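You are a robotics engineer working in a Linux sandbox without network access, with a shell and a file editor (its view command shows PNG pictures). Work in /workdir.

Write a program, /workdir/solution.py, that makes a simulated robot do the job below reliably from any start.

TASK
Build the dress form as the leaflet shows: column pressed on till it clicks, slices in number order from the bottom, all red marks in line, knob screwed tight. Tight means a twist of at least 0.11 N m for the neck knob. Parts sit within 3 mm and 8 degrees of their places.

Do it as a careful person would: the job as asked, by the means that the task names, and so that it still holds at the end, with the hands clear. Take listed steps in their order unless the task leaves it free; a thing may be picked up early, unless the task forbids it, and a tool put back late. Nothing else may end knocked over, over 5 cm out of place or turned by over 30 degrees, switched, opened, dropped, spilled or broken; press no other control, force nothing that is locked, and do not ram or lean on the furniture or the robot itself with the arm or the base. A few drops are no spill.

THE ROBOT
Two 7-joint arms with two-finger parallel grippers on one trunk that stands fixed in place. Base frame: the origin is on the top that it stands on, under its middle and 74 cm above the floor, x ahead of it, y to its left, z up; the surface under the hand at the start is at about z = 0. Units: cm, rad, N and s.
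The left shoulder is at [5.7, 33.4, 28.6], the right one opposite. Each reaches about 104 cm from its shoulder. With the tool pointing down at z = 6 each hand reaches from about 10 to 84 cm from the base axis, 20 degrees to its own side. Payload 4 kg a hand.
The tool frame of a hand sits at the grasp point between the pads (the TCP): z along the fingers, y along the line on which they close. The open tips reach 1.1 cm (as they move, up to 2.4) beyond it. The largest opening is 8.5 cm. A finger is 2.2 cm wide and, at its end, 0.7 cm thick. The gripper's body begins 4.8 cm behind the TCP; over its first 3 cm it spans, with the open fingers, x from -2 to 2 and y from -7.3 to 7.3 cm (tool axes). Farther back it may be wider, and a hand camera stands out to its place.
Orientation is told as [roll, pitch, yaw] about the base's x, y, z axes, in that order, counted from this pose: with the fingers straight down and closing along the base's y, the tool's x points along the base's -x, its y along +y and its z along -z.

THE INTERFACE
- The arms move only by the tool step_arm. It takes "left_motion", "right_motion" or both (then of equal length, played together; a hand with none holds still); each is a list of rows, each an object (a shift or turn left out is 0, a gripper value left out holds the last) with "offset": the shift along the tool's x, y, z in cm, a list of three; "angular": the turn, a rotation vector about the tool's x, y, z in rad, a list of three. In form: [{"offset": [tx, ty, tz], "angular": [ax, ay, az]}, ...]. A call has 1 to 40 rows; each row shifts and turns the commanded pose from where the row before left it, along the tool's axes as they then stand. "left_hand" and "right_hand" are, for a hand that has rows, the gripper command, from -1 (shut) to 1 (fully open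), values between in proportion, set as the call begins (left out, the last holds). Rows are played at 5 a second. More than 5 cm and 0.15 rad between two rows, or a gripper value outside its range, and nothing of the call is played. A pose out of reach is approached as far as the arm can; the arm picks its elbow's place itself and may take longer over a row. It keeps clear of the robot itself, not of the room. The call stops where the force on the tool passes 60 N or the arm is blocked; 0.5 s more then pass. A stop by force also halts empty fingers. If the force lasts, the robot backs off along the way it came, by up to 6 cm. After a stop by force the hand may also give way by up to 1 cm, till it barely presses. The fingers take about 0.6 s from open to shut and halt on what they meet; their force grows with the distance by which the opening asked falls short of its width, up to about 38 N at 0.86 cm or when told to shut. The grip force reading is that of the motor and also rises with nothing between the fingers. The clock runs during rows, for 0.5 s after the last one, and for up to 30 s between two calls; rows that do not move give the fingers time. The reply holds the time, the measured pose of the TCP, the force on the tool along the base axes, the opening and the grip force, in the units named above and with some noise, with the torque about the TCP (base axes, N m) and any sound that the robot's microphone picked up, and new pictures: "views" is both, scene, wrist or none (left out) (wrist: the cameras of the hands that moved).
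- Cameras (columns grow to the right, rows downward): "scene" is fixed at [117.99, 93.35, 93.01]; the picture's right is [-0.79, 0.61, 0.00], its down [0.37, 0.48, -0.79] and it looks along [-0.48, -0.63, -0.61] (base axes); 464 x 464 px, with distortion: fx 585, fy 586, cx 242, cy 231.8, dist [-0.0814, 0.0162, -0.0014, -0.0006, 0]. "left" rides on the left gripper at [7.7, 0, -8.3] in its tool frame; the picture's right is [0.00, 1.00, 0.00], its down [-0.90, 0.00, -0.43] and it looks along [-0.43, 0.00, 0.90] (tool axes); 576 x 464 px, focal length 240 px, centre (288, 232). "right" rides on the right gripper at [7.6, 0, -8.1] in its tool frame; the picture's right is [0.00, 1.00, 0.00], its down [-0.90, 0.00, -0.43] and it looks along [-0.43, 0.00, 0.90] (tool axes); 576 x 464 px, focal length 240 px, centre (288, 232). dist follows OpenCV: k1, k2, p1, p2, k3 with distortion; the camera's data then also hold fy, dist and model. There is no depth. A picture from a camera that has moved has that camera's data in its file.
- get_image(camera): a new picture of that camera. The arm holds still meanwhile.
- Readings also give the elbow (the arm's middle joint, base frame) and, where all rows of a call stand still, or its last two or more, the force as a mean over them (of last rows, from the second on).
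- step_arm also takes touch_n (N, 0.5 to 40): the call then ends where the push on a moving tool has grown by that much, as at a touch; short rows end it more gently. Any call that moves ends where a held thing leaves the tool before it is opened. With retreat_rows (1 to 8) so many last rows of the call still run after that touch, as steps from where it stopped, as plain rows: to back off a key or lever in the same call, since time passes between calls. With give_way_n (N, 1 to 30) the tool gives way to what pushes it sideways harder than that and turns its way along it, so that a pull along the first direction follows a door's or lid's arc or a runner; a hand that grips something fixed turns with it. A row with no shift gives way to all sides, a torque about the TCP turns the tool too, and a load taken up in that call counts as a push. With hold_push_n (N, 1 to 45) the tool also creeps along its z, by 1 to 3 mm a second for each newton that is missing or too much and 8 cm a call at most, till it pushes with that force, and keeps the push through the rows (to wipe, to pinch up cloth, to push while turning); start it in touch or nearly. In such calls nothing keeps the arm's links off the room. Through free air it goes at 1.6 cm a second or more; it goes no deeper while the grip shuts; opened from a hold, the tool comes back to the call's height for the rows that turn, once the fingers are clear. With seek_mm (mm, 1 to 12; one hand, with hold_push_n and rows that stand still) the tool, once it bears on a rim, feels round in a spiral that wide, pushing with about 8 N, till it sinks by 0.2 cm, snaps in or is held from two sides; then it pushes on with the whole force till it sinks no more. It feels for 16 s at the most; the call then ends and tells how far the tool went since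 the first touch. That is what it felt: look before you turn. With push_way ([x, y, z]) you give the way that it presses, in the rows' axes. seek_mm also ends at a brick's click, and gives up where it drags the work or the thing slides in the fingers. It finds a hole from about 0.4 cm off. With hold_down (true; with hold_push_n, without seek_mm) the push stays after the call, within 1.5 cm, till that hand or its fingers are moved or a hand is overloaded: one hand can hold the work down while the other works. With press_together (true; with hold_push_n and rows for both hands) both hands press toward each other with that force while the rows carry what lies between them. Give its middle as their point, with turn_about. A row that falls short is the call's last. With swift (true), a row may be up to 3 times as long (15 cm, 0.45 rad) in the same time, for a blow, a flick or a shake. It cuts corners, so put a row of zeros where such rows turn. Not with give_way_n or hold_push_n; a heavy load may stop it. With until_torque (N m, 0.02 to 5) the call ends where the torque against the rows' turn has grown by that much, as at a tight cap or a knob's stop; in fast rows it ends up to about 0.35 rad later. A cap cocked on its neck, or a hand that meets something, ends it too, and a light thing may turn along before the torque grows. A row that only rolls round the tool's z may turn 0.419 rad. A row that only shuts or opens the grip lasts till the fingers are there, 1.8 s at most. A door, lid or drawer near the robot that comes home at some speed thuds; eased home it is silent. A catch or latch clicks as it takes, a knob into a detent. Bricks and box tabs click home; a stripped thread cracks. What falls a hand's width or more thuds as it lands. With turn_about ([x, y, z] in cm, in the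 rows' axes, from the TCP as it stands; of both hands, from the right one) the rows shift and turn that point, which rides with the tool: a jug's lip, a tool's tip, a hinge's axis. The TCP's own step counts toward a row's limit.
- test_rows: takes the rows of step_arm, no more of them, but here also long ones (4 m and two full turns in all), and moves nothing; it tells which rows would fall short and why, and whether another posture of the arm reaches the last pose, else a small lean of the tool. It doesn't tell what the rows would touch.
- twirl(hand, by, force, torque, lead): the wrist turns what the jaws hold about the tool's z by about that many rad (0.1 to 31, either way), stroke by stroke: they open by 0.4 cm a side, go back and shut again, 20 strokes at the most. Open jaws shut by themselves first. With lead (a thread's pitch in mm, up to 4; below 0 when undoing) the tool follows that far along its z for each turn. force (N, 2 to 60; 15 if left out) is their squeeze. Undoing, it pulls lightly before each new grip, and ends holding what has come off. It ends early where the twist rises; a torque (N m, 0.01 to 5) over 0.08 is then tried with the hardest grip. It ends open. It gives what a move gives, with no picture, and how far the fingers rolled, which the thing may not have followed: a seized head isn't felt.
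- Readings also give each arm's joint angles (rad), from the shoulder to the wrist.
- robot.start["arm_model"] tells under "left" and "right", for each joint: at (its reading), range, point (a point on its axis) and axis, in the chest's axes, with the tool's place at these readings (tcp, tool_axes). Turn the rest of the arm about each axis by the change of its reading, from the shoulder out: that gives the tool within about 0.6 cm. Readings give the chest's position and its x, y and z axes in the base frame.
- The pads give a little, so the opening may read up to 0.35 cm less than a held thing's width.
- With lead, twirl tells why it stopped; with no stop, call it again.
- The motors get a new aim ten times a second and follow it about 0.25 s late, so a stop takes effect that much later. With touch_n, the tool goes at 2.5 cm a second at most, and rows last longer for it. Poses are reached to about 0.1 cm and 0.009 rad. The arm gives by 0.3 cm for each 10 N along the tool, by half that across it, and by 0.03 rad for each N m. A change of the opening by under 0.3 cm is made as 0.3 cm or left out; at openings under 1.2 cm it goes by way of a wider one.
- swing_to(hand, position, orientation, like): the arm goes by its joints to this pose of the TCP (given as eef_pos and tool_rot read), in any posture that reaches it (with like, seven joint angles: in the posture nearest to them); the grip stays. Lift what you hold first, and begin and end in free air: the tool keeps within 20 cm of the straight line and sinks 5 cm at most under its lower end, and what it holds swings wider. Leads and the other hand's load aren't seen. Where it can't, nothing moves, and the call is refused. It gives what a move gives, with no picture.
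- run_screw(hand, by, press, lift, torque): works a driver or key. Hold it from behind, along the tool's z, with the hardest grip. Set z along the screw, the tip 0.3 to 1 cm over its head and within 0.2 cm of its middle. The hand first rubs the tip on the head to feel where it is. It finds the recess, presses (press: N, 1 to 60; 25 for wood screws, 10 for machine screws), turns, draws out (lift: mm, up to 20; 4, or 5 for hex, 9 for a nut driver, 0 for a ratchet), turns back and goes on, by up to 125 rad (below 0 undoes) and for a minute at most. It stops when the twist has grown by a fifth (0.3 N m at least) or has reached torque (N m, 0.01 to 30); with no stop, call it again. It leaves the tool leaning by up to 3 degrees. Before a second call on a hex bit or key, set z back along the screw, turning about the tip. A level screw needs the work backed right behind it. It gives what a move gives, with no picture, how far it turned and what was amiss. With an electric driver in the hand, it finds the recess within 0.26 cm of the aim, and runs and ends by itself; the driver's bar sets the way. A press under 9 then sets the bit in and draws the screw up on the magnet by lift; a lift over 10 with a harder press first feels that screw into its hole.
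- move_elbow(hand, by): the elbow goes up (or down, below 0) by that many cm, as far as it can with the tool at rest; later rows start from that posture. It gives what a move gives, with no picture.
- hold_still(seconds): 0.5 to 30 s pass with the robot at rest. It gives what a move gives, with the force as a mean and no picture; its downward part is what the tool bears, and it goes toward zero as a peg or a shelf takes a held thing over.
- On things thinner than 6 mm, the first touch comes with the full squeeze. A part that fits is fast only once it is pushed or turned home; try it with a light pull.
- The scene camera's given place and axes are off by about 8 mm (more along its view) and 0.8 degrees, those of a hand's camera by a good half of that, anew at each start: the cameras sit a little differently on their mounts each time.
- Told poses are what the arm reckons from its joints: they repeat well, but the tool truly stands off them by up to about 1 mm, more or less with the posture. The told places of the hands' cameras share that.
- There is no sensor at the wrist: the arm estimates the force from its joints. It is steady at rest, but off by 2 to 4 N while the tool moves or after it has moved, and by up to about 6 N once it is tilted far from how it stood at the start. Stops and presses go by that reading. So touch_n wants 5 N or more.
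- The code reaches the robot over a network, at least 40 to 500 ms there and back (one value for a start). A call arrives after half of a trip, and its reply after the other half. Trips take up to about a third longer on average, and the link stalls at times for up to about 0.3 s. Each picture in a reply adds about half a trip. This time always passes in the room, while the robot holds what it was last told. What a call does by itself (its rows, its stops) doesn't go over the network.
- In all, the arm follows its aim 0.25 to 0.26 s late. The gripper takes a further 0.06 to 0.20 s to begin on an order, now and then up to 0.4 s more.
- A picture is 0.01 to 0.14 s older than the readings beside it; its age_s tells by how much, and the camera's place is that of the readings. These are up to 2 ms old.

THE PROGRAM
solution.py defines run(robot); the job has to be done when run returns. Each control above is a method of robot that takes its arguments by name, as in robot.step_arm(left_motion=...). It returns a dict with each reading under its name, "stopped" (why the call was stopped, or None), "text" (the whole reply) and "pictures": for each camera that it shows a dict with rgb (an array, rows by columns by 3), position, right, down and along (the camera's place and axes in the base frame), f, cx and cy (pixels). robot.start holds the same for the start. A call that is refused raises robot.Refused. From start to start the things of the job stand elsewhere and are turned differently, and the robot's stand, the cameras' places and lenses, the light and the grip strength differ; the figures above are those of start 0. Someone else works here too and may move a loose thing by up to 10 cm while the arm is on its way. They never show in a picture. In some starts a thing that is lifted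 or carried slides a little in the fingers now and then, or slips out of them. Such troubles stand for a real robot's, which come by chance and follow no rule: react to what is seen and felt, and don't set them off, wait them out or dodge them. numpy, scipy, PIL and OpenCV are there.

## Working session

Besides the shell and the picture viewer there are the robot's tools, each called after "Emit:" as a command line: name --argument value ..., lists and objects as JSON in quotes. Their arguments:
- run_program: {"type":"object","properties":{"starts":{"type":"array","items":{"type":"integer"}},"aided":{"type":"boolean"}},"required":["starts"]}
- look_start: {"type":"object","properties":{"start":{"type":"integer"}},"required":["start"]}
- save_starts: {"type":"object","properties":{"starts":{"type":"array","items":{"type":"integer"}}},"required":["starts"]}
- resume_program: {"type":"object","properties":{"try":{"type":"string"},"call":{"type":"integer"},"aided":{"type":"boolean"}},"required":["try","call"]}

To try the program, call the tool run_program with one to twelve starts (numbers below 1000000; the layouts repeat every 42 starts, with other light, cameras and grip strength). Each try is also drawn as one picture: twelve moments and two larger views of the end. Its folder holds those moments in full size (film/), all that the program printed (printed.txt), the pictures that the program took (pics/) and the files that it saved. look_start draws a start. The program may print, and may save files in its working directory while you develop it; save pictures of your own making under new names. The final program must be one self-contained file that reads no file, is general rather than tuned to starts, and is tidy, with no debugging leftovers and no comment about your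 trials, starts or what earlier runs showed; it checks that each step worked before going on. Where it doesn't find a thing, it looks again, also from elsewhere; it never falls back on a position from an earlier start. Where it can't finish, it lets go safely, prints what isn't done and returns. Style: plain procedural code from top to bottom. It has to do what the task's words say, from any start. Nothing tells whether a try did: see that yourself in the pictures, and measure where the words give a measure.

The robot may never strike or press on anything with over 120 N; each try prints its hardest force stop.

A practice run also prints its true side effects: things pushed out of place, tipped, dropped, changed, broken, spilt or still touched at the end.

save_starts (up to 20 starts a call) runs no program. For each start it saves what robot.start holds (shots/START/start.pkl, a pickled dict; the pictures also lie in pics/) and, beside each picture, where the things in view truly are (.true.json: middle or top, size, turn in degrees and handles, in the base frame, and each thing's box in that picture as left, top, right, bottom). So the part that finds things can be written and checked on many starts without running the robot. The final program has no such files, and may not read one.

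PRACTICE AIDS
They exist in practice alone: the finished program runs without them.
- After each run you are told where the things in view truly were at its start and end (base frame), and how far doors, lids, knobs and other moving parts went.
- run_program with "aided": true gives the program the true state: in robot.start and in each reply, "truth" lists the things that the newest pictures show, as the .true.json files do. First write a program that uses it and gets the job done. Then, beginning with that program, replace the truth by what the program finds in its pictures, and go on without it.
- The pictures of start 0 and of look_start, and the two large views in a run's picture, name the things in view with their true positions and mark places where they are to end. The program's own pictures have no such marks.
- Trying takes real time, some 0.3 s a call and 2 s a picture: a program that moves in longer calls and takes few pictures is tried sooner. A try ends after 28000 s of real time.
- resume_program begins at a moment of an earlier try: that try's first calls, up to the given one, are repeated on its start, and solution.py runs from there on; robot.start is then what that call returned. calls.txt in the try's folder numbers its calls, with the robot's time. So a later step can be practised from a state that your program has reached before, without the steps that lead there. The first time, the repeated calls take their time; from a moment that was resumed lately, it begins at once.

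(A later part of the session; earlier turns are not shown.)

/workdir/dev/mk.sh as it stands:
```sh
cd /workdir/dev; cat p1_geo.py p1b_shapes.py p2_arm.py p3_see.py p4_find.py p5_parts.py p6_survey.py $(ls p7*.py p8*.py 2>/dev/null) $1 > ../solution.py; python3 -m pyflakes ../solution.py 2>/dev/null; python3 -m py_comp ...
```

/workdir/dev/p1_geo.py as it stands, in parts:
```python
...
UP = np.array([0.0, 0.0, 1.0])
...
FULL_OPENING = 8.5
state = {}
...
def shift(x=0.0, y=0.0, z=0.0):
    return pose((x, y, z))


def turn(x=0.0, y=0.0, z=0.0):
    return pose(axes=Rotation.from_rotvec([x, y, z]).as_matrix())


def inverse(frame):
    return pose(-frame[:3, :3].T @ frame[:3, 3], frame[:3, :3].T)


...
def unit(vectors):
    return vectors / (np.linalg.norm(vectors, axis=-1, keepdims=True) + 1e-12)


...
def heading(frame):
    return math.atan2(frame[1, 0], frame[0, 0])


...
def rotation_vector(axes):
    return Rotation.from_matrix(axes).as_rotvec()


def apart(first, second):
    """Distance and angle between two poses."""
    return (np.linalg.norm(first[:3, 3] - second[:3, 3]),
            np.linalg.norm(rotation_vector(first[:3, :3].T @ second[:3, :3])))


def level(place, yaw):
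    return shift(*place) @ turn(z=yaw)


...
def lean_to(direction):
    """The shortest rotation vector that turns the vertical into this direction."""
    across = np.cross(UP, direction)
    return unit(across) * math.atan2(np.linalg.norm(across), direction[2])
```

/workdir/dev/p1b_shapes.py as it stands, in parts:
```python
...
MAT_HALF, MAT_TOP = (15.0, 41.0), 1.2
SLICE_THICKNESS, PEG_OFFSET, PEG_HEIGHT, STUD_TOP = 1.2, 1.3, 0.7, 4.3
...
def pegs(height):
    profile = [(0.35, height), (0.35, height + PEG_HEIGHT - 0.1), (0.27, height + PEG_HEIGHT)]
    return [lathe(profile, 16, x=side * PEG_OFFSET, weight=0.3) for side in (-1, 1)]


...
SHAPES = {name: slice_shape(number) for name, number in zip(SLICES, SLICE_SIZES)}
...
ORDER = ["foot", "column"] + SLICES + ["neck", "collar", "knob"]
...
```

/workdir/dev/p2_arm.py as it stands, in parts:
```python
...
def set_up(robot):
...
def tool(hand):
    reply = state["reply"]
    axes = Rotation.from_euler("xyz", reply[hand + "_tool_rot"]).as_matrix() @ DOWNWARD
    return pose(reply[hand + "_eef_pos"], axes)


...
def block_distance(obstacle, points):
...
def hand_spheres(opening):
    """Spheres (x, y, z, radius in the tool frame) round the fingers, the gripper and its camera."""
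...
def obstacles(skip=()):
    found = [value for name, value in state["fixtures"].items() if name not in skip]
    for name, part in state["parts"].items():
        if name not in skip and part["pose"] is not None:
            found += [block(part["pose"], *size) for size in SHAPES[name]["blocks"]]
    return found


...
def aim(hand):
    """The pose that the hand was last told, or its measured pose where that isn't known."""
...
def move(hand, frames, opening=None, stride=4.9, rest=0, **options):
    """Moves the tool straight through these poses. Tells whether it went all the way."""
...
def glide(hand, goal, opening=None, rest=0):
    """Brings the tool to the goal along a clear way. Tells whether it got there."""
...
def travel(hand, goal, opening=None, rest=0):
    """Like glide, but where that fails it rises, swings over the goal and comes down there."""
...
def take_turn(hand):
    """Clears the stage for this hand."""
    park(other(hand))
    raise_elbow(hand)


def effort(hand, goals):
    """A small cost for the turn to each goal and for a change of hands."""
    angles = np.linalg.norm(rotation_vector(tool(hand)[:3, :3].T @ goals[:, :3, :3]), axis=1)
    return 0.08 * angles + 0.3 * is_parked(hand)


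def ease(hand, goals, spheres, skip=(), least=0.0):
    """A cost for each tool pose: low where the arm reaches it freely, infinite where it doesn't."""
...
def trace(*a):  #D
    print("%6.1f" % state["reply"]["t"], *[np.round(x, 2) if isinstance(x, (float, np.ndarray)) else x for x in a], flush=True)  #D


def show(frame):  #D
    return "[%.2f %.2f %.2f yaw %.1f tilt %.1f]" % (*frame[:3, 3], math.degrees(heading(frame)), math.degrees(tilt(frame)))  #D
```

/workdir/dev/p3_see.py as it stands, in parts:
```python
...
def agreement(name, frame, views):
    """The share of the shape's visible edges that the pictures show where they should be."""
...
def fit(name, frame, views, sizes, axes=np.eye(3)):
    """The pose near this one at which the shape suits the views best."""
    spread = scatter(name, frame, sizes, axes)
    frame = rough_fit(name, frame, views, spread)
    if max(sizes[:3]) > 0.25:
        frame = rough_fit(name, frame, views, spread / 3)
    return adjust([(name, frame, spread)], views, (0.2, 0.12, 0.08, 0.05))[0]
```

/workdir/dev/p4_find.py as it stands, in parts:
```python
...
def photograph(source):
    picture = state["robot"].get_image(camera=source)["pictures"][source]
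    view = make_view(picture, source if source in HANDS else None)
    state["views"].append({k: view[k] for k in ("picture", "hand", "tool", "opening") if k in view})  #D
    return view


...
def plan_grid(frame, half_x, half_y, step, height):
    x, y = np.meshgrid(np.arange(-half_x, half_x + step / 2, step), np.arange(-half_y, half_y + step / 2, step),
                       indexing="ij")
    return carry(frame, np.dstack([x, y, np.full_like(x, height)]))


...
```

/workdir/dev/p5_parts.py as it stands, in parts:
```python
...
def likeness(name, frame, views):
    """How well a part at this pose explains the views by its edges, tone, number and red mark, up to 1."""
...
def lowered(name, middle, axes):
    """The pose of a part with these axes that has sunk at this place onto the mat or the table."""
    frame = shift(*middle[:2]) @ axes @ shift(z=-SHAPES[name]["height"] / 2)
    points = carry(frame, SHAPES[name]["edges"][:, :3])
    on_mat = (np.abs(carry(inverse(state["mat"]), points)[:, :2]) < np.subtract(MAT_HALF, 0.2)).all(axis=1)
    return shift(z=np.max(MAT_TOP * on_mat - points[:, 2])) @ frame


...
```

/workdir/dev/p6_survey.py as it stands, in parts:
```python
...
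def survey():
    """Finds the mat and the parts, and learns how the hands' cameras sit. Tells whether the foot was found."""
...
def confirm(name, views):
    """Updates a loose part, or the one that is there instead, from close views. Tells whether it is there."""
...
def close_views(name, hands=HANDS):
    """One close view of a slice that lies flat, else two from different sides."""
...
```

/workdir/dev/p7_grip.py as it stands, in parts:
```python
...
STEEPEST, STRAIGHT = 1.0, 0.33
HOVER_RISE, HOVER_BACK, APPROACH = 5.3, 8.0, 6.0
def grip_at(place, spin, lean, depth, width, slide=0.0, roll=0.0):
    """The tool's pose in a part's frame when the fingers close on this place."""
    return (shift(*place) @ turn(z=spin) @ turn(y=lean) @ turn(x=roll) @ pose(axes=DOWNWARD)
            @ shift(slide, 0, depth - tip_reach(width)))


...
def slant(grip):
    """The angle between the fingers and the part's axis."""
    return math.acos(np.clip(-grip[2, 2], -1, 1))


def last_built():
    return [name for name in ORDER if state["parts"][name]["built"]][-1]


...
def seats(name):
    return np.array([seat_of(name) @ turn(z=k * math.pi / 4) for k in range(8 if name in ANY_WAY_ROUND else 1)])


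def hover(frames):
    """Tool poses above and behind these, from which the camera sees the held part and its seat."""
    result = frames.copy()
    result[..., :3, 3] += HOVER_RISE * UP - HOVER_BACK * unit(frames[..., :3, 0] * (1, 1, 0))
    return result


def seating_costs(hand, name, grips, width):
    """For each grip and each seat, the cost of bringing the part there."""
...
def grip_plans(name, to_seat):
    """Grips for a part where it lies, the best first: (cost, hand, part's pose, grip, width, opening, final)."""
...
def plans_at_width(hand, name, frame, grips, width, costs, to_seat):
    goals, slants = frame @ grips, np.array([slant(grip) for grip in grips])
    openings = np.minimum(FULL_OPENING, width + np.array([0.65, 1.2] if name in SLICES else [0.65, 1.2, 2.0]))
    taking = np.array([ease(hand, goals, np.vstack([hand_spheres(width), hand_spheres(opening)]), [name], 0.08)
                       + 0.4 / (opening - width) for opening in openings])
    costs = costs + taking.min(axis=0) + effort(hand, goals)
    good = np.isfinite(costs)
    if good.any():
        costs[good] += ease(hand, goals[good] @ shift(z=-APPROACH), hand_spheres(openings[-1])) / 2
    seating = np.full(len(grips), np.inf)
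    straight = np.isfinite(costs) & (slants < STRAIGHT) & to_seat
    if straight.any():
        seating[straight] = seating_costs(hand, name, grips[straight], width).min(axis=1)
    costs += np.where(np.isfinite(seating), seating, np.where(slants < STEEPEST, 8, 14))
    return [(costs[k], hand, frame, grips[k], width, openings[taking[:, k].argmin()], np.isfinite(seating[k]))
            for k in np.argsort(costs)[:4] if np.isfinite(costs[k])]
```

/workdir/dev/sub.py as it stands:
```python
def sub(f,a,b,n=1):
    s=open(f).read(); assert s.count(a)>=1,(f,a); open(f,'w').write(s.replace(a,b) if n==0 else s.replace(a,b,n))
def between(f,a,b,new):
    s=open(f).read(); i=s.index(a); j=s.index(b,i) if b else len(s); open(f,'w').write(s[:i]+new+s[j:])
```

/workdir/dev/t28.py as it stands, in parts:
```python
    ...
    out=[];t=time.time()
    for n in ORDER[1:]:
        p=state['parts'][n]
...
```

```bash
cd /workdir/dev; cat > p8_build.py <<'EOF'


# ---------------------------------------------------------------- taking and putting down

IN_HAND = (0.25, 0.05, 0.1, 0.02, 0.05, 0.04)
ON_STACK = (0.2, 0.2, 0.03, 0.004, 0.004, 0.04)


def width_of(hand):
    return state["reply"][hand + "_grip_width"]


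def raised(frame, by):
    return shift(z=by) @ frame


def steer(hand, goal):
    """Moves straight to the goal, then trims what the readings show to be left."""
    move(hand, [goal], rest=1)
    for _ in range(3):
        distance, angle = apart(tool(hand), goal)
        trace("   steer", (tool(hand) - goal)[:3, 3] * 10, rotation_vector(tool(hand)[:3, :3] @ goal[:3, :3].T) * 1000)  #D
        if distance < 0.025 and angle < 0.004:
            break
        move(hand, [goal @ inverse(tool(hand)) @ aim(hand)], rest=1)


def pick(name, plan):
    """Takes a part as planned and lifts it. Tells whether the hand holds it."""
    _, hand, frame, grip, width, opening, _ = plan
    take_turn(hand)
    if not travel(hand, frame @ grip @ shift(z=-APPROACH), FULL_OPENING, rest=2):
        return False
    views = [photograph(hand)]
    seen = fit(name, frame, views, (0.2, 0.2, 0.03, 0.01, 0.01, 0.05))
    trace("pick", name, hand, show(seen), apart(seen, frame)[0], likeness(name, seen, views), "slant", slant(grip), "open", opening - width)  #D
    if likeness(name, seen, views) < 0.4 or apart(seen, frame)[0] > 0.6:
        return False
    state["parts"][name]["pose"], goal = seen, seen @ grip
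    move(hand, [goal @ shift(z=-3)], opening, rest=1)
    if move(hand, [goal], stride=0.5, touch_n=8):
        move(hand, [], 0.0, rest=3)
        trace("   shut", width_of(hand), width, state["reply"][hand + "_grip_force"], (tool(hand) - goal)[:3, 3] * 10, state["reply"][hand + "_ft_force"])  #D
        if -0.5 < width_of(hand) - width < 0.25:
            state["load"][hand] = (name, inverse(tool(hand)) @ seen)
            state["parts"][name]["pose"] = None
            move(hand, [raised(aim(hand), 2)], stride=1)
            move(hand, [raised(aim(hand), 5)])
            return holds(hand)
        move(hand, [], opening, rest=3)
    trace("   pick failed", state["reply"]["stopped"], (tool(hand) - goal)[:3, 3] * 10)  #D
    move(hand, [aim(hand) @ shift(z=-APPROACH)], stride=2)
    return False


def holds(hand):
    """Whether the fingers still have their part; if not, the hand is noted as empty."""
    if width_of(hand) < 1.0:
        trace("   LOST", state["load"][hand][0], state["reply"]["text"][:200])  #D
        state["load"][hand] = None
    return state["load"][hand] is not None


def look_in_hand(hand, views):
    """Notes how the part sits in the fingers, and tells how well that fits."""
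    name, in_hand = state["load"][hand]
    frame = fit(name, tool(hand) @ in_hand, views, IN_HAND, tool(hand)[:3, :3])
    change = inverse(tool(hand)) @ frame @ inverse(in_hand)  #D
    trace("   in hand", (inverse(tool(hand)) @ frame - in_hand)[:3, 3] * 10, rotation_vector(change[:3, :3]) * 1000, agreement(name, frame, views))  #D
    state["load"][hand] = (name, inverse(tool(hand)) @ frame)
    return agreement(name, frame, views)


def let_go(hand):
    """Opens the fingers a little and draws them off the part."""
    name, in_hand = state["load"][hand]
    state["parts"][name]["pose"] = tool(hand) @ in_hand
    move(hand, [], min(FULL_OPENING, width_of(hand) + 1.3), rest=4)
    state["load"][hand] = None
    move(hand, [aim(hand) @ shift(z=-2)], stride=1)
    move(hand, [aim(hand) @ shift(z=-3)])


def resting_axes(name, in_hand):
    """How the held part can be put down: upright if the wrist allows, else on its side."""
    back = -inverse(in_hand)[:3, 2]
    if slant(inverse(in_hand)) < STEEPEST + 0.1:
        return np.eye(4)
    slope = 0.1 if name == "column" else 0.0
    return turn(*-lean_to(unit(back * (1, 1, 0)) * math.cos(slope) + UP * math.sin(slope)))


def free_spots(name):
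    """Places on the mat with room round them, and a cost for each."""
    spots = plan_grid(state["mat"], MAT_HALF[0] - 5, MAT_HALF[1] - 11, 2.0, MAT_TOP).reshape(-1, 3)
    others = obstacles([name] + list(state["fixtures"]))
    room = np.min([block_distance(one, spots + 0.6 * UP) for one in others], axis=0) - SHAPES[name]["blocks"][0][0]
    from_foot = np.linalg.norm(spots - state["parts"]["foot"]["pose"][:3, 3], axis=1)
    cost = np.maximum(0, 3 - room) + 0.25 * np.maximum(0, 16 - from_foot) + 0.05 * np.linalg.norm(spots[:, :2] - (50, 0), axis=1)
    chosen = [k for k in np.argsort(cost) if room[k] > 0.5][:60]
    return spots[chosen], cost[chosen]


def put_down(hand):
    """Sets the held part on a free place of the mat. Tells whether it did."""
    name, in_hand = state["load"][hand]
    axes, (spots, costs) = resting_axes(name, in_hand), free_spots(name)
    frames = np.array([lowered(name, spot, turn(z=k * math.pi / 6) @ axes) for spot in spots for k in range(12)])
    goals = frames @ inverse(in_hand)
    costs = np.repeat(costs, 12) + ease(hand, goals, hand_spheres(width_of(hand) + 1.3), least=-0.1) + effort(hand, goals)
    for k in np.argsort(costs)[:5]:
        if np.isfinite(costs[k]) and travel(hand, raised(goals[k], 5), rest=2) and holds(hand):
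            look_in_hand(hand, [photograph(hand)])
            goal = frames[k] @ inverse(state["load"][hand][1])
            move(hand, [raised(goal, 1)])
            move(hand, [raised(goal, -0.05)], stride=0.2, touch_n=6)
            trace("put down", name, show(frames[k]), state["reply"]["stopped"], (tool(hand) - goal)[:3, 3] * 10, state["reply"][hand + "_ft_force"])  #D
            let_go(hand)
            return True
        if state["load"][hand] is None:
            break
    return False


# ---------------------------------------------------------------- mounting

ENGAGEMENT = {"column": 1.4, "neck": 3.1, "collar": 1.1, "knob": 0.75}


def look_at_stack(views):
    """Notes where the top of the stack is, and tells how well that fits."""
    below = last_built()
    part = state["parts"][below]
    frame = fit(below, part["pose"], views, ON_STACK)
    trace("   stack", below, show(frame), (frame - part["pose"])[:3, 3] * 10, agreement(below, frame, views))  #D
    part["pose"] = level((*frame[:2, 3], part["pose"][2, 3]), heading(frame))
    return agreement(below, frame, views)


def mount(hand):
    """Sets the held part on the stack. Tells whether it sits there."""
    name, in_hand = state["load"][hand]
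    costs = seating_costs(hand, name, inverse(in_hand)[None], width_of(hand))[0] + effort(hand, seats(name) @ inverse(in_hand))
    k = np.argmin(costs)
    if not travel(hand, hover(seats(name)[k] @ inverse(in_hand)), rest=2) or not holds(hand):
        return False
    views = [photograph(hand)]
    look_in_hand(hand, views)
    look_at_stack(views)
    goal, depth = seats(name)[k] @ inverse(state["load"][hand][1]), ENGAGEMENT.get(name, PEG_HEIGHT)
    move(hand, [raised(goal, HOVER_RISE)])
    steer(hand, raised(goal, depth + 0.35))
    move(hand, [raised(aim(hand), -depth - 0.45)], stride=0.2, touch_n=8)
    trace("   down", (tool(hand) - goal)[:3, 3] * 10, state["reply"]["stopped"], state["reply"][hand + "_ft_force"])  #D
    if name == "column":
        for push in (20, 40):
            move(hand, [], rest=15, hold_push_n=push)
            trace("   press", (tool(hand) - goal)[:3, 3] * 10, state["reply"]["text"][:900])  #D
    elif name == "knob":
        for _ in range(3):
            state["reply"] = state["robot"].twirl(hand=hand, by=25, force=20, torque=0.15, lead=1.0)
            trace("   twirl", (tool(hand) - goal)[:3, 3] * 10, state["reply"]["text"][:900])  #D
    elif (tool(hand) - goal)[2, 3] > 0.3:
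        move(hand, [], rest=10, hold_push_n=10, seek_mm=3)
        trace("   seek", (tool(hand) - goal)[:3, 3] * 10, state["reply"]["text"][:900])  #D
    seat = seats(name)[k]
    let_go(hand)
    state["parts"][name].update(pose=seat, built=True)
    glide(hand, hover(goal), FULL_OPENING, rest=2)
    views = [photograph(hand)]
    frame = fit(name, seat, views, (0.1, 0.1, 0.3, 0.02, 0.02, 0.04))
    trace("   placed", show(frame), (frame - seat)[:3, 3] * 10, likeness(name, frame, views))  #D
    return True


def add(name):
    """Brings a part to its seat, turning it upright or moving it first where need be. Tells whether it sits."""
    for _ in range(6):
        if state["parts"][name]["pose"] is None or not confirm(name, close_views(name)):
            continue
        plans = grip_plans(name, True)
        if plans and pick(name, plans[0]):
            hand = plans[0][1]
            if plans[0][6] and mount(hand):
                return True
            if state["load"][hand]:
                put_down(hand)
    return False
EOF
sed -i 's/costs\[good\] += ease(hand, goals\[good\] @ shift(z=-APPROACH), hand_spheres(openings\[-1\])) \/ 2/costs[good] += ease(hand, goals[good] @ shift(z=-APPROACH), hand_spheres(FULL_OPENING)) \/ 2/' p7_grip.py
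cat > e8.py <<'EOF'


def run(robot):
    import pickle
    set_up(robot)
    try:
        survey()
        for name in ORDER[1:4]:
            if not add(name):
                print("not done", name)
                break
    finally:
        pickle.dump((robot.start, state['views']), open('log.pkl', 'wb'))
EOF
sh mk.sh e8.py
```

```text
(no output)
```

Emit:
run_program --starts '[0,5]' --aided true

```text
start 0: the program ran to its end; ended at 251 s after 127 calls; force stops 0; side effects: none; picture: runs/010_start0/film.png
truly, at the start (base frame, cm): form foot middle [51.5, 7.0, 2.7], turned 90.0 degrees; form slice middle [48.9, 19.2, 2.2], turned 84.0 degrees; form slice middle [39.0, -5.2, 2.2], turned 97.0 degrees; form slice middle [57.0, -14.7, 2.2], turned 175.0 degrees; form slice middle [39.2, 36.6, 2.2], turned -45.0 degrees; form slice middle [59.2, -27.1, 2.2], turned 141.0 degrees; form slice middle [53.9, 48.7, 1.9], turned 1.0 degrees; form slice middle [56.2, 28.5, 2.2], turned 80.0 degrees; form slice middle [42.9, -31.9, 2.2], turned -156.0 degrees; form slice middle [57.3, 18.0, 2.2], turned -91.0 degrees; form slice middle [39.6, -16.6, 2.2], turned 94.0 degrees; form slice middle [49.1, -5.2, 2.2], turned 84.0 degrees; form slice middle [64.8, 36.6, 1.9], turned -97.0 degrees; form slice middle [38.9, 22.7, 2.2], turned 67.0 degrees; form slice middle [48.9, -16.6, 3.4], turned 90.0 degrees; form neck middle [55.7, -36.2, 1.1], turned -22.0 degrees
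truly, at the end (base frame, cm): form foot middle [51.4, 7.1, 2.7], turned 90.0 degrees; form slice middle [51.3, 7.1, 8.3], turned 92.0 degrees; form slice middle [51.2, 7.1, 9.5], turned 92.0 degrees; form slice middle [57.0, -14.7, 2.2], turned 175.0 degrees; form slice middle [39.2, 36.6, 2.2], turned -46.0 degrees; form slice middle [59.3, -27.1, 2.2], turned 141.0 degrees; form slice middle [53.9, 48.7, 1.9], turned 1.0 degrees; form slice middle [56.2, 28.5, 2.2], turned 80.0 degrees; form slice middle [42.9, -31.9, 2.2], turned -156.0 degrees; form slice middle [57.3, 18.0, 2.2], turned -91.0 degrees; form slice middle [39.6, -16.6, 2.2], turned 94.0 degrees; form slice middle [49.2, -5.2, 2.2], turned 84.0 degrees; form slice middle [64.8, 36.6, 1.9], turned -97.0 degrees; form slice middle [38.9, 22.7, 2.2], turned 67.0 degrees; form slice middle [48.9, -16.6, 3.4], turned 90.0 degrees; form neck middle [55.7, -36.2, 1.1], turned -22.0 degrees
35]
right_elbow: [21.3, -36.01, 67.71]
left joints allow a turn about the tool's z of: [2.793, -4.887]
chest position: [-0.01, 0.0, 28.56]
chest axes: [[1.0, 0.0, 0.0004], [0.0, 1.0, 0.0], [-0.0004, 0.0, 1.0]]
heard: snap
 188.2    press [  0.71  -3.79 -34.97] t: 188.2
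left_eef_pos: [51.62, 6.45, 5.01]
left_tool_rot: [-0.005, 0.005, 1.613]
left_ft_force: [-10.6, 4.9, 40.8]
left_mean force: [-7.9, 3.34, 30.41]
left_torque: [0.16, 0.35, 0.31]
left_grip_width: 3.65
left_grip_force: 34.9
left_joint angles: [0.173, 0.902, -0.621, 1.532, 0.62, 0.902, 0.525]
left_elbow: [38.41, 28.02, 54.9]
right_eef_pos: [46.99, -53.76, 34.15]
right_tool_rot: [0.0, 0.0, 1.482]
right_ft_force: [1.5, 1.5, -1.1]
right_mean force: [1.33, 1.27, -1.07]
right_torque: [-0.35, 0.15, -0.11]
right_grip_width: 8.53
right_grip_force: 0.0
right_joint angles: [-0.152, 0.372, 0.489, 1.321, -0.171, 1.492, -1.033]
right_elbow: [21.3, -36.01, 67.71]
left joints allow a turn about the tool's z of: [2.967, -4.887]
chest position: [-0.02, 0.0, 28.56]
chest axes: [[1.0, 0.0, 0.0007], [0.0, 1.0, 0.0001], [-0.0007, -0.0001, 1.0]]
 194.5    placed [51.55 7.15 2.88 yaw 91.3 tilt 0.9] [0.09 0.99 0.83] 0.66
 197.8 swing left [-0.05  0.71 -0.71  1.6   0.52  1.02  0.71] [ 0.37  0.59 -0.    1.62 -0.01  0.93  1.15]
 202.0 pick slice 1 left [49.09 19.18 1.20 yaw 84.0 tilt 0.3] 0.09 0.94 slant 0.0 open 1.2
 206.9    shut 5.08 5.08 37.9 [-0.02  0.29  0.26] [-0.1, -0.3, -0.2]
 210.7    in hand [-0.03 -0.37  0.33] [ 2.37 -0.5   3.51] 0.81
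 210.7    stack column [51.51 7.11 2.82 yaw 91.0 tilt 0.2] [-0.31  0.57  0.25] 0.55
 213.2    steer [-0.17 -0.05 -1.13] [ 4.39 -5.31 -1.41]
 214.2    steer [ 0.03 -0.05  0.47] [-2.72 -0.46 -1.4 ]
 215.3    steer [-0.07 -0.05  0.27] [-2.72 -0.46 -1.4 ]
 218.2    down [ 0.13  0.35 -0.43] None [-0.8, -0.9, 2.8]
 223.4    placed [51.51 7.13 7.28 yaw 91.2 tilt 0.3] [-0.03  0.16 -0.19] 0.95
 228.6 pick slice 2 left [39.30 -5.21 1.20 yaw 97.0 tilt 0.1] 0.01 0.94 slant 0.0 open 1.2
 233.4    shut 5.56 5.53 38.1 [-0.1   0.66 -1.42] [-0.5, -0.7, 0.2]
 237.8    in hand [ 0.51 -0.35  0.7 ] [-0.87  2.34 -0.84] 0.77
 237.8    stack slice 1 [51.51 7.13 7.28 yaw 91.1 tilt 0.0] [-0.02  0.2  -0.2 ] 0.95
 240.2    steer [-0.15  1.01 -1.1 ] [ 1.28 -6.22 -3.25]
 241.3    steer [-0.15 -1.09  1.1 ] [-1.81 -1.28  1.76]
 242.3    steer [ 0.55 -0.19 -0.5 ] [0.15 0.76 1.76]
 245.2    down [-0.05 -0.29 -0.5 ] None [-0.9, -1.8, 2.4]
 250.4    placed [51.46 7.16 8.46 yaw 91.5 tilt 0.3] [-0.47  0.28 -0.35] 0.96

start 5: the program ran to its end; ended at 220 s after 106 calls; force stops 0; side effects: none; picture: runs/010_start5/film.png
truly, at the start (base frame, cm): form foot middle [56.5, 2.0, 2.7], turned 90.0 degrees; form slice middle [53.9, 14.2, 2.2], turned 84.0 degrees; form slice middle [44.1, -6.7, 2.2], turned 22.0 degrees; form slice middle [66.7, -23.8, 2.2], turned 109.0 degrees; form slice middle [38.1, 29.3, 1.9], turned -104.0 degrees; form slice middle [66.3, -12.2, 2.2], turned -10.0 degrees; form slice middle [46.0, 34.0, 2.2], turned 88.0 degrees; form slice middle [51.3, 25.7, 2.2], turned 154.0 degrees; form slice middle [56.3, -34.5, 2.2], turned -166.0 degrees; form slice middle [62.1, 14.1, 2.2], turned 64.0 degrees; form slice middle [44.6, -21.6, 2.2], turned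 94.0 degrees; form slice middle [54.1, -10.2, 2.2], turned 84.0 degrees; form slice middle [66.8, 35.6, 2.2], turned 150.0 degrees; form slice middle [44.1, 14.2, 2.2], turned 87.0 degrees; form slice middle [52.4, -20.1, 3.4], turned 102.0 degrees; form neck middle [49.2, -33.8, 2.2], turned -136.0 degrees
truly, at the end (base frame, cm): form foot middle [56.5, 2.0, 2.7], turned 90.0 degrees; form slice middle [56.4, 2.0, 8.4], turned 90.0 degrees; form slice middle [56.4, 2.0, 9.6], turned 91.0 degrees; form slice middle [66.7, -23.8, 2.2], turned 109.0 degrees; form slice middle [66.3, -12.2, 2.2], turned -10.0 degrees; form slice middle [46.0, 34.0, 2.2], turned 88.0 degrees; form slice middle [51.4, 25.7, 2.2], turned 154.0 degrees; form slice middle [56.3, -34.5, 2.2], turned -166.0 degrees; form slice middle [62.1, 14.1, 2.2], turned 65.0 degrees; form slice middle [44.6, -21.6, 2.2], turned 94.0 degrees; form slice middle [54.2, -10.2, 2.2], turned 84.0 degrees; form slice middle [66.8, 35.6, 2.2], turned 151.0 degrees; form slice middle [44.1, 14.2, 2.2], turned 87.0 degrees; form slice middle [52.4, -20.1, 3.4], turned 102.0 degrees; form neck middle [49.2, -33.8, 2.2], turned -136.0 degrees; neck plate middle [42.8, 2.0, 2.3], turned 90.0 degrees
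.23]
right_elbow: [35.41, -16.9, 54.1]
right joints allow a turn about the tool's z of: [2.443, -4.712]
chest position: [-0.01, 0.02, 28.59]
chest axes: [[1.0, 0.0, 0.0003], [0.0, 1.0, 0.0], [-0.0003, 0.0, 1.0]]
 142.7    press [  2.7   -0.95 -35.38] t: 142.7
left_eef_pos: [47.16, 53.96, 34.04]
left_tool_rot: [-0.005, -0.002, 0.796]
left_ft_force: [1.7, 0.0, -0.6]
left_mean force: [1.82, -0.06, -0.66]
left_torque: [-0.05, 0.31, 0.02]
left_grip_width: 8.53
left_grip_force: 0.1
left_joint angles: [-0.878, 0.433, -0.649, 1.29, 0.253, 1.497, 2.602]
left_elbow: [16.51, 46.69, 67.0]
right_eef_pos: [56.8, 1.87, 4.99]
right_tool_rot: [-0.021, 0.01, 2.613]
right_ft_force: [-13.8, -13.3, 40.9]
right_mean force: [-10.02, -9.01, 30.38]
right_torque: [-0.24, 0.03, -0.16]
right_grip_width: 3.53
right_grip_force: 30.3
right_joint angles: [0.52, 0.969, -0.169, 1.176, 0.166, 0.986, -1.234]
right_elbow: [36.32, -16.3, 52.5]
right joints allow a turn about the tool's z of: [2.443, -4.712]
chest position: [-0.02, 0.02, 28.59]
chest axes: [[1.0, 0.0, 0.0007], [0.0, 1.0, 0.0], [-0.0007, 0.0, 1.0]]
heard: snap
 149.6    placed [56.55 1.99 3.01 yaw 90.3 tilt 1.3] [-0.47 -0.17  2.06] 0.66
 157.4 pick slice 1 right [54.11 14.18 1.17 yaw 84.2 tilt 0.2] 0.03 0.84 slant 0.0 open 1.2
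 162.3    shut 5.08 5.08 32.8 [ 0.49 -0.12  0.2 ] [-0.7, 0.4, 0.9]
 166.8    in hand [-0.35  1.07  0.06] [-3.97  5.66  6.03] 0.86
 166.8    stack column [56.62 1.99 2.81 yaw 90.4 tilt 0.1] [ 0.2 -0.2  0.1] 0.48
 169.4    steer [-0.43 -0.37 -0.2 ] [-2.46 -3.43  0.92]
 170.4    steer [-0.13  0.23  0.  ] [ 6.5   0.66 -1.11]
 171.5    steer [ 0.07  0.53 -0.2 ] [-5.54  5.55 -1.16]
 174.7    down [ 0.47 -0.17  0.4 ] None [-0.5, 0.5, 3.1]
 180.1    placed [56.64 1.98 7.37 yaw 90.2 tilt 0.1] [ 0.15 -0.06  0.66] 0.96
 188.3 swing right [-0.98  0.47 -0.84  1.29  0.35  1.52  1.72] [-0.48  0.36 -0.    1.31 -0.    1.47  2.02]
 195.5 pick slice 2 left [44.20 -6.96 1.24 yaw 22.4 tilt 0.5] 0.05 0.94 slant 0.0 open 1.2
 200.4    shut 5.55 5.53 32.9 [-0.21  1.33 -0.59] [0.7, 2.1, 0.6]
 205.9    in hand [0.28 1.37 0.02] [-15.13  -1.46  10.07] 0.77
 205.9    stack slice 1 [56.60 1.96 7.36 yaw 90.1 tilt 0.2] [-0.18 -0.25  0.62] 0.88
 208.4    steer [ 0.2  -0.13 -0.83] [ 0.45 -5.63 -2.69]
 209.6    steer [-0.1   0.17  0.77] [-2.59  0.35 -2.66]
 210.6    steer [-0.1   0.17  0.47] [-2.59  0.35 -2.66]
 213.7    down [ 0.1  -0.63  1.37] None [0.9, 0.2, 3.0]
 220.0    placed [56.62 1.99 8.61 yaw 90.6 tilt 0.3] [0.18 0.23 1.14] 0.96
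```

```bash
cd /workdir; for s in 0 5; do grep -E '^ *[0-9]+\.[0-9] |heard|stopp|left_mean|right_mean' runs/010_start$s/printed.txt | cut -c1-220 | head -34; done; grep -n -A22 'press' runs/010_start0/printed.txt | head -30 | cut -c1-200
```

```text
  20.2 swing left [-1.15  0.76 -1.49  1.28  0.76  1.73  2.98] [-0.48  0.36 -0.    1.3  -0.    1.48 -2.66]
  42.8 swing left [-0.77  0.   -0.78  2.04  0.    0.96 -0.01] [ 0.02 -0.02 -0.    2.06  0.    0.96 -0.02]
  48.2 swing left [-0.09  0.44 -0.72  1.6   0.4   1.12 -0.72] [ 0.4   0.34  0.    1.61  0.06  1.06 -0.42]
  68.5 swing left [-0.94  0.45 -0.76  1.29  0.31  1.51  2.55] [-0.48  0.35 -0.    1.31  0.    1.47  2.82]
  89.2 swing right [ 0.22  0.93 -0.79  1.14  0.49  1.25  1.19] [ 0.56  0.79 -0.    1.16 -0.16  1.19  1.59]
  96.5 survey 12 [('column', 0.58), ('slice 11', 0.61), ('slice 12', 0.68), ('neck', 0.69), ('collar', 0.54)] [array([1.468, 0.015]), array([1.257, 0.013])]
 117.1 confirm column column 0.78
 130.4 pick column left [40.14 10.79 2.63 yaw 18.8 tilt 83.4] 0.36 0.71 slant 0.7 open 2.0
 135.3    shut 3.73 3.76 37.7 [ 0.91  0.   -0.48] [1.5, -0.1, 0.6]
 141.3    in hand [ 0.34 -0.07  0.47] [ 11.85 -12.14  23.17] 0.58
 145.8 put down column [58.97 -6.85 1.20 yaw 30.0 tilt 0.0] None [ 1.71  0.55 -0.01] [-0.5, 2.0, 1.9]
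 157.0 confirm column column 0.71
 161.4 pick column left [59.13 -6.83 1.22 yaw -149.8 tilt 0.2] 0.02 0.72 slant 0.0 open 2.0
 166.3    shut 3.81 3.76 37.5 [1.87 0.38 0.38] [-0.9, -0.1, -0.3]
 172.8    in hand [-0.85  0.72  0.37] [-2.82 -6.9   1.3 ] 0.77
 172.8    stack foot [51.54 7.05 1.16 yaw 92.3 tilt 0.2] [ 0.53 -0.63 -0.43] 0.91
 175.4    steer [ 1.11  0.11 -0.87] [-1.73 -5.09  4.13]
 176.5    steer [0.01 0.11 0.83] [ 2.03  0.08 -1.91]
 177.6    steer [ 0.21  0.01 -0.47] [ 2.03  0.08 -1.91]
 180.8    down [3.100e-01 1.000e-02 1.113e+01] stopped in row 8 (left hand): the force on the tool changed by as much as was asked; the commanded pose now lies on the row's line, as far along as the tool got [-0.6, -0.4,
 184.5    press [ 0.21 -0.69 -1.37] t: 184.5
left_mean force: [-4.63, 2.65, 15.84]
right_mean force: [1.35, 1.25, -1.07]
heard: snap
 188.2    press [  0.71  -3.79 -34.97] t: 188.2
left_mean force: [-7.9, 3.34, 30.41]
right_mean force: [1.33, 1.27, -1.07]
 194.5    placed [51.55 7.15 2.88 yaw 91.3 tilt 0.9] [0.09 0.99 0.83] 0.66
 197.8 swing left [-0.05  0.71 -0.71  1.6   0.52  1.02  0.71] [ 0.37  0.59 -0.    1.62 -0.01  0.93  1.15]
 202.0 pick slice 1 left [49.09 19.18 1.20 yaw 84.0 tilt 0.3] 0.09 0.94 slant 0.0 open 1.2
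 206.9    shut 5.08 5.08 37.9 [-0.02  0.29  0.26] [-0.1, -0.3, -0.2]
 210.7    in hand [-0.03 -0.37  0.33] [ 2.37 -0.5   3.51] 0.81
 210.7    stack column [51.51 7.11 2.82 yaw 91.0 tilt 0.2] [-0.31  0.57  0.25] 0.55
 213.2    steer [-0.17 -0.05 -1.13] [ 4.39 -5.31 -1.41]
  21.1 swing left [-1.15  0.8  -1.56  1.28  0.82  1.76  2.94] [-0.48  0.36 -0.    1.31 -0.    1.48 -2.66]
  43.9 swing left [-0.5   0.19 -0.8   1.89  0.21  0.99 -0.4 ] [ 0.19  0.12  0.    1.91  0.03  0.97 -0.21]
  86.5 swing right [ 0.12  0.98 -0.81  1.03  0.52  1.32  1.32] [ 0.44  0.85 -0.    1.06 -0.14  1.25  1.71]
  93.7 survey 12 [] [array([0.978, 0.009]), array([1.316, 0.012])]
 106.6 swing right [ 0.82  1.04  0.81  0.78 -0.78  1.56 -2.37] [ 0.57  0.97 -0.    0.75 -0.11  1.43 -2.64]
 112.7 confirm column column 0.76
 117.0 pick column right [65.33 2.02 1.23 yaw 89.9 tilt 0.3] 0.0 0.77 slant 0.0 open 2.0
 122.2    shut 3.75 3.76 33.0 [-0.05  0.    0.46] [-0.9, 0.9, 3.6]
 126.7    in hand [0.07 0.35 0.51] [-18.51  -5.01  -6.47] 0.81
 126.7    stack foot [56.60 2.01 1.18 yaw 90.1 tilt 0.1] [ 0.22  0.29 -0.23] 0.88
 129.3    steer [-0.4   0.05 -0.38] [ 2.28  0.41 -2.45]
 130.4    steer [-0.4   0.15 -0.08] [ 2.28  0.41 -2.45]
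 131.5    steer [ 0.9  -0.35  0.52] [ 2.79  1.28 -2.45]
 135.3    down [-0.3   0.25  0.72] None [-1.9, -1.2, 4.0]
 139.0    press [0.5  0.35 0.62] t: 139.0
left_mean force: [1.85, -0.06, -0.65]
right_mean force: [-6.8, -4.84, 18.37]
 142.7    press [  2.7   -0.95 -35.38] t: 142.7
left_mean force: [1.82, -0.06, -0.66]
right_mean force: [-10.02, -9.01, 30.38]
heard: snap
 149.6    placed [56.55 1.99 3.01 yaw 90.3 tilt 1.3] [-0.47 -0.17  2.06] 0.66
 157.4 pick slice 1 right [54.11 14.18 1.17 yaw 84.2 tilt 0.2] 0.03 0.84 slant 0.0 open 1.2
 162.3    shut 5.08 5.08 32.8 [ 0.49 -0.12  0.2 ] [-0.7, 0.4, 0.9]
 166.8    in hand [-0.35  1.07  0.06] [-3.97  5.66  6.03] 0.86
 166.8    stack column [56.62 1.99 2.81 yaw 90.4 tilt 0.1] [ 0.2 -0.2  0.1] 0.48
 169.4    steer [-0.43 -0.37 -0.2 ] [-2.46 -3.43  0.92]
 170.4    steer [-0.13  0.23  0.  ] [ 6.5   0.66 -1.11]
 171.5    steer [ 0.07  0.53 -0.2 ] [-5.54  5.55 -1.16]
 174.7    down [ 0.47 -0.17  0.4 ] None [-0.5, 0.5, 3.1]
 180.1    placed [56.64 1.98 7.37 yaw 90.2 tilt 0.1] [ 0.15 -0.06  0.66] 0.96
 188.3 swing right [-0.98  0.47 -0.84  1.29  0.35  1.52  1.72] [-0.48  0.36 -0.    1.31 -0.    1.47  2.02]
 195.5 pick slice 2 left [44.20 -6.96 1.24 yaw 22.4 tilt 0.5] 0.05 0.94 slant 0.0 open 1.2
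 200.4    shut 5.55 5.53 32.9 [-0.21  1.33 -0.59] [0.7, 2.1, 0.6]
21: 184.5    press [ 0.21 -0.69 -1.37] t: 184.5
22-left_eef_pos: [51.57, 6.76, 8.37]
23-left_tool_rot: [-0.005, 0.002, 1.614]
24-left_ft_force: [-6.6, 3.7, 21.0]
25-left_mean force: [-4.63, 2.65, 15.84]
26-left_torque: [0.17, 0.22, 0.01]
27-left_grip_width: 3.75
28-left_grip_force: 38.4
29-left_joint angles: [0.152, 0.852, -0.656, 1.515, 0.592, 0.972, 0.548]
30-left_elbow: [37.22, 28.89, 56.58]
31-right_eef_pos: [47.01, -53.76, 34.14]
32-right_tool_rot: [0.0, 0.0, 1.482]
33-right_ft_force: [1.5, 1.3, -1.2]
34-right_mean force: [1.35, 1.25, -1.07]
35-right_torque: [-0.32, 0.16, -0.11]
36-right_grip_width: 8.53
37-right_grip_force: 0.1
38-right_joint angles: [-0.152, 0.372, 0.489, 1.321, -0.171, 1.492, -1.035]
39-right_elbow: [21.3, -36.01, 67.71]
40-left joints allow a turn about the tool's z of: [2.793, -4.887]
41-chest position: [-0.01, 0.0, 28.56]
42-chest axes: [[1.0, 0.0, 0.0004], [0.0, 1.0, 0.0], [-0.0004, 0.0, 1.0]]
43-heard: snap
44: 188.2    press [  0.71  -3.79 -34.97] t: 188.2
45-left_eef_pos: [51.62, 6.45, 5.01]
46-left_tool_rot: [-0.005, 0.005, 1.613]
47-left_ft_force: [-10.6, 4.9, 40.8]
48-left_mean force: [-7.9, 3.34, 30.41]
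49-left_torque: [0.16, 0.35, 0.31]
50-left_grip_width: 3.65
```

View /workdir/runs/010_start0/film.png

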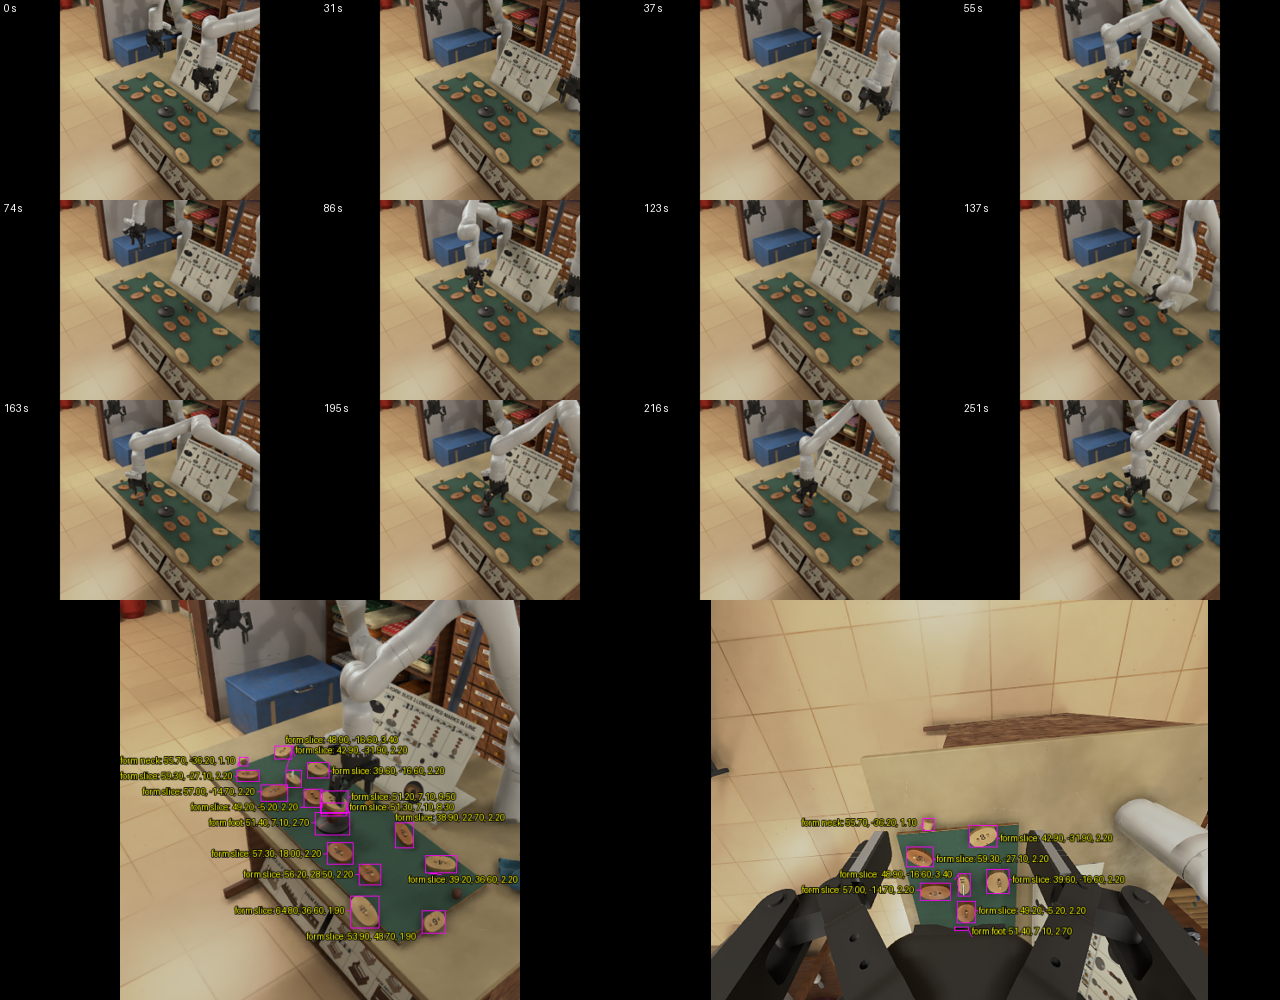

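```bash
cd /workdir/dev; cat >> p2_arm.py <<'EOF'


def said():  #D
    return " / ".join(line for line in state["reply"]["text"].splitlines() if not line.startswith(("left_", "right_", "chest", "t:", "left joints", "right joints")))  #D
EOF
python3 - <<'EOF'
from sub import *
between('p8_build.py','def mount(hand)','def add(name)','''def clicked():
    return any(sound in state["reply"]["text"].partition("heard:")[2] for sound in ("snap", "click"))


def press_column(hand):
    """Presses on the column's head with shut fingertips between its pegs. Tells whether it clicked."""
    head = state["parts"]["column"]["pose"] @ shift(z=SHAPES["column"]["height"])
    goals = np.array([head @ grip_at((0, 0, 0), side * math.pi / 2, 0, 0, 0) for side in (-1, 1)])
    goal = goals[np.argmin(ease(hand, goals, hand_spheres(0), ["column"]) + effort(hand, goals))]
    if not travel(hand, raised(goal, 3), 0.0, rest=3):
        return False
    steer(hand, raised(goal, PEG_HEIGHT + 0.3))
    move(hand, [raised(aim(hand), -PEG_HEIGHT - 0.6)], stride=0.3, touch_n=8)
    trace("   touch", (tool(hand) - goal)[:3, 3] * 10, state["reply"][hand + "_ft_force"], said())  #D
    heard = clicked()
    for push in (20, 32, 45):
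        if not heard:
            move(hand, [], rest=12, hold_push_n=push)
            trace("   press", (tool(hand) - goal)[:3, 3] * 10, state["reply"][hand + "_ft_force"], said())  #D
            heard = clicked()
    move(hand, [raised(tool(hand), 3)], stride=1)
    return heard


def mount(hand):
    """Sets the held part on the stack. Tells whether it sits there."""
    name, in_hand = state["load"][hand]
    costs = seating_costs(hand, name, inverse(in_hand)[None], width_of(hand))[0] + effort(hand, seats(name) @ inverse(in_hand))
    k = np.argmin(costs)
    if not travel(hand, hover(seats(name)[k] @ inverse(in_hand)), rest=2) or not holds(hand):
        return False
    views = [photograph(hand)]
    look_in_hand(hand, views)
    look_at_stack(views)
    goal, depth = seats(name)[k] @ inverse(state["load"][hand][1]), ENGAGEMENT.get(name, PEG_HEIGHT)
    move(hand, [raised(goal, HOVER_RISE)])
    steer(hand, raised(goal, depth + 0.35))
    move(hand, [raised(aim(hand), -depth - 0.45)], stride=0.2, touch_n=8)
    trace("   down", (tool(hand) - goal)[:3, 3] * 10, bool(state["reply"]["stopped"]), state["reply"][hand + "_ft_force"], said()[:60])  #D
    heard = clicked()
    if name == "knob":
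        for _ in range(3):
            state["reply"] = state["robot"].twirl(hand=hand, by=25, force=20, torque=0.15, lead=1.0)
            trace("   twirl", (tool(hand) - goal)[:3, 3] * 10, state["reply"][hand + "_ft_force"], said())  #D
    elif (tool(hand) - goal)[2, 3] > 0.3:
        move(hand, [], rest=10, hold_push_n=10, seek_mm=3)
        heard |= clicked()
        trace("   seek", (tool(hand) - goal)[:3, 3] * 10, state["reply"][hand + "_ft_force"], said())  #D
    seat = seats(name)[k]
    let_go(hand)
    state["parts"][name].update(pose=seat, built=True)
    if name == "column" and not heard:
        press_column(hand)
    glide(hand, hover(goal), FULL_OPENING, rest=2)
    views = [photograph(hand)]
    frame = fit(name, seat, views, (0.1, 0.1, 0.3, 0.02, 0.02, 0.04))
    trace("   placed", show(frame), (frame - seat)[:3, 3] * 10, likeness(name, frame, views))  #D
    return True


''')
between('p8_build.py','def steer','def pick','''def steer(hand, goal):
    """Moves straight to the goal, then trims what the readings show to be left."""
    move(hand, [goal], rest=1)
    for _ in range(2):
        miss = (goal - tool(hand))[:3, 3] * (1, 1, 0)
        if np.linalg.norm(miss) < 0.05:
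            break
        move(hand, [shift(*0.7 * miss) @ aim(hand)], rest=1)
    trace("   steer", _, (tool(hand) - goal)[:3, 3] * 10, rotation_vector(tool(hand)[:3, :3] @ goal[:3, :3].T) * 1000)  #D


''')
sub('e8.py','ORDER[1:4]','ORDER[1:]')
EOF
sh mk.sh e8.py
```

```text
(no output)
```

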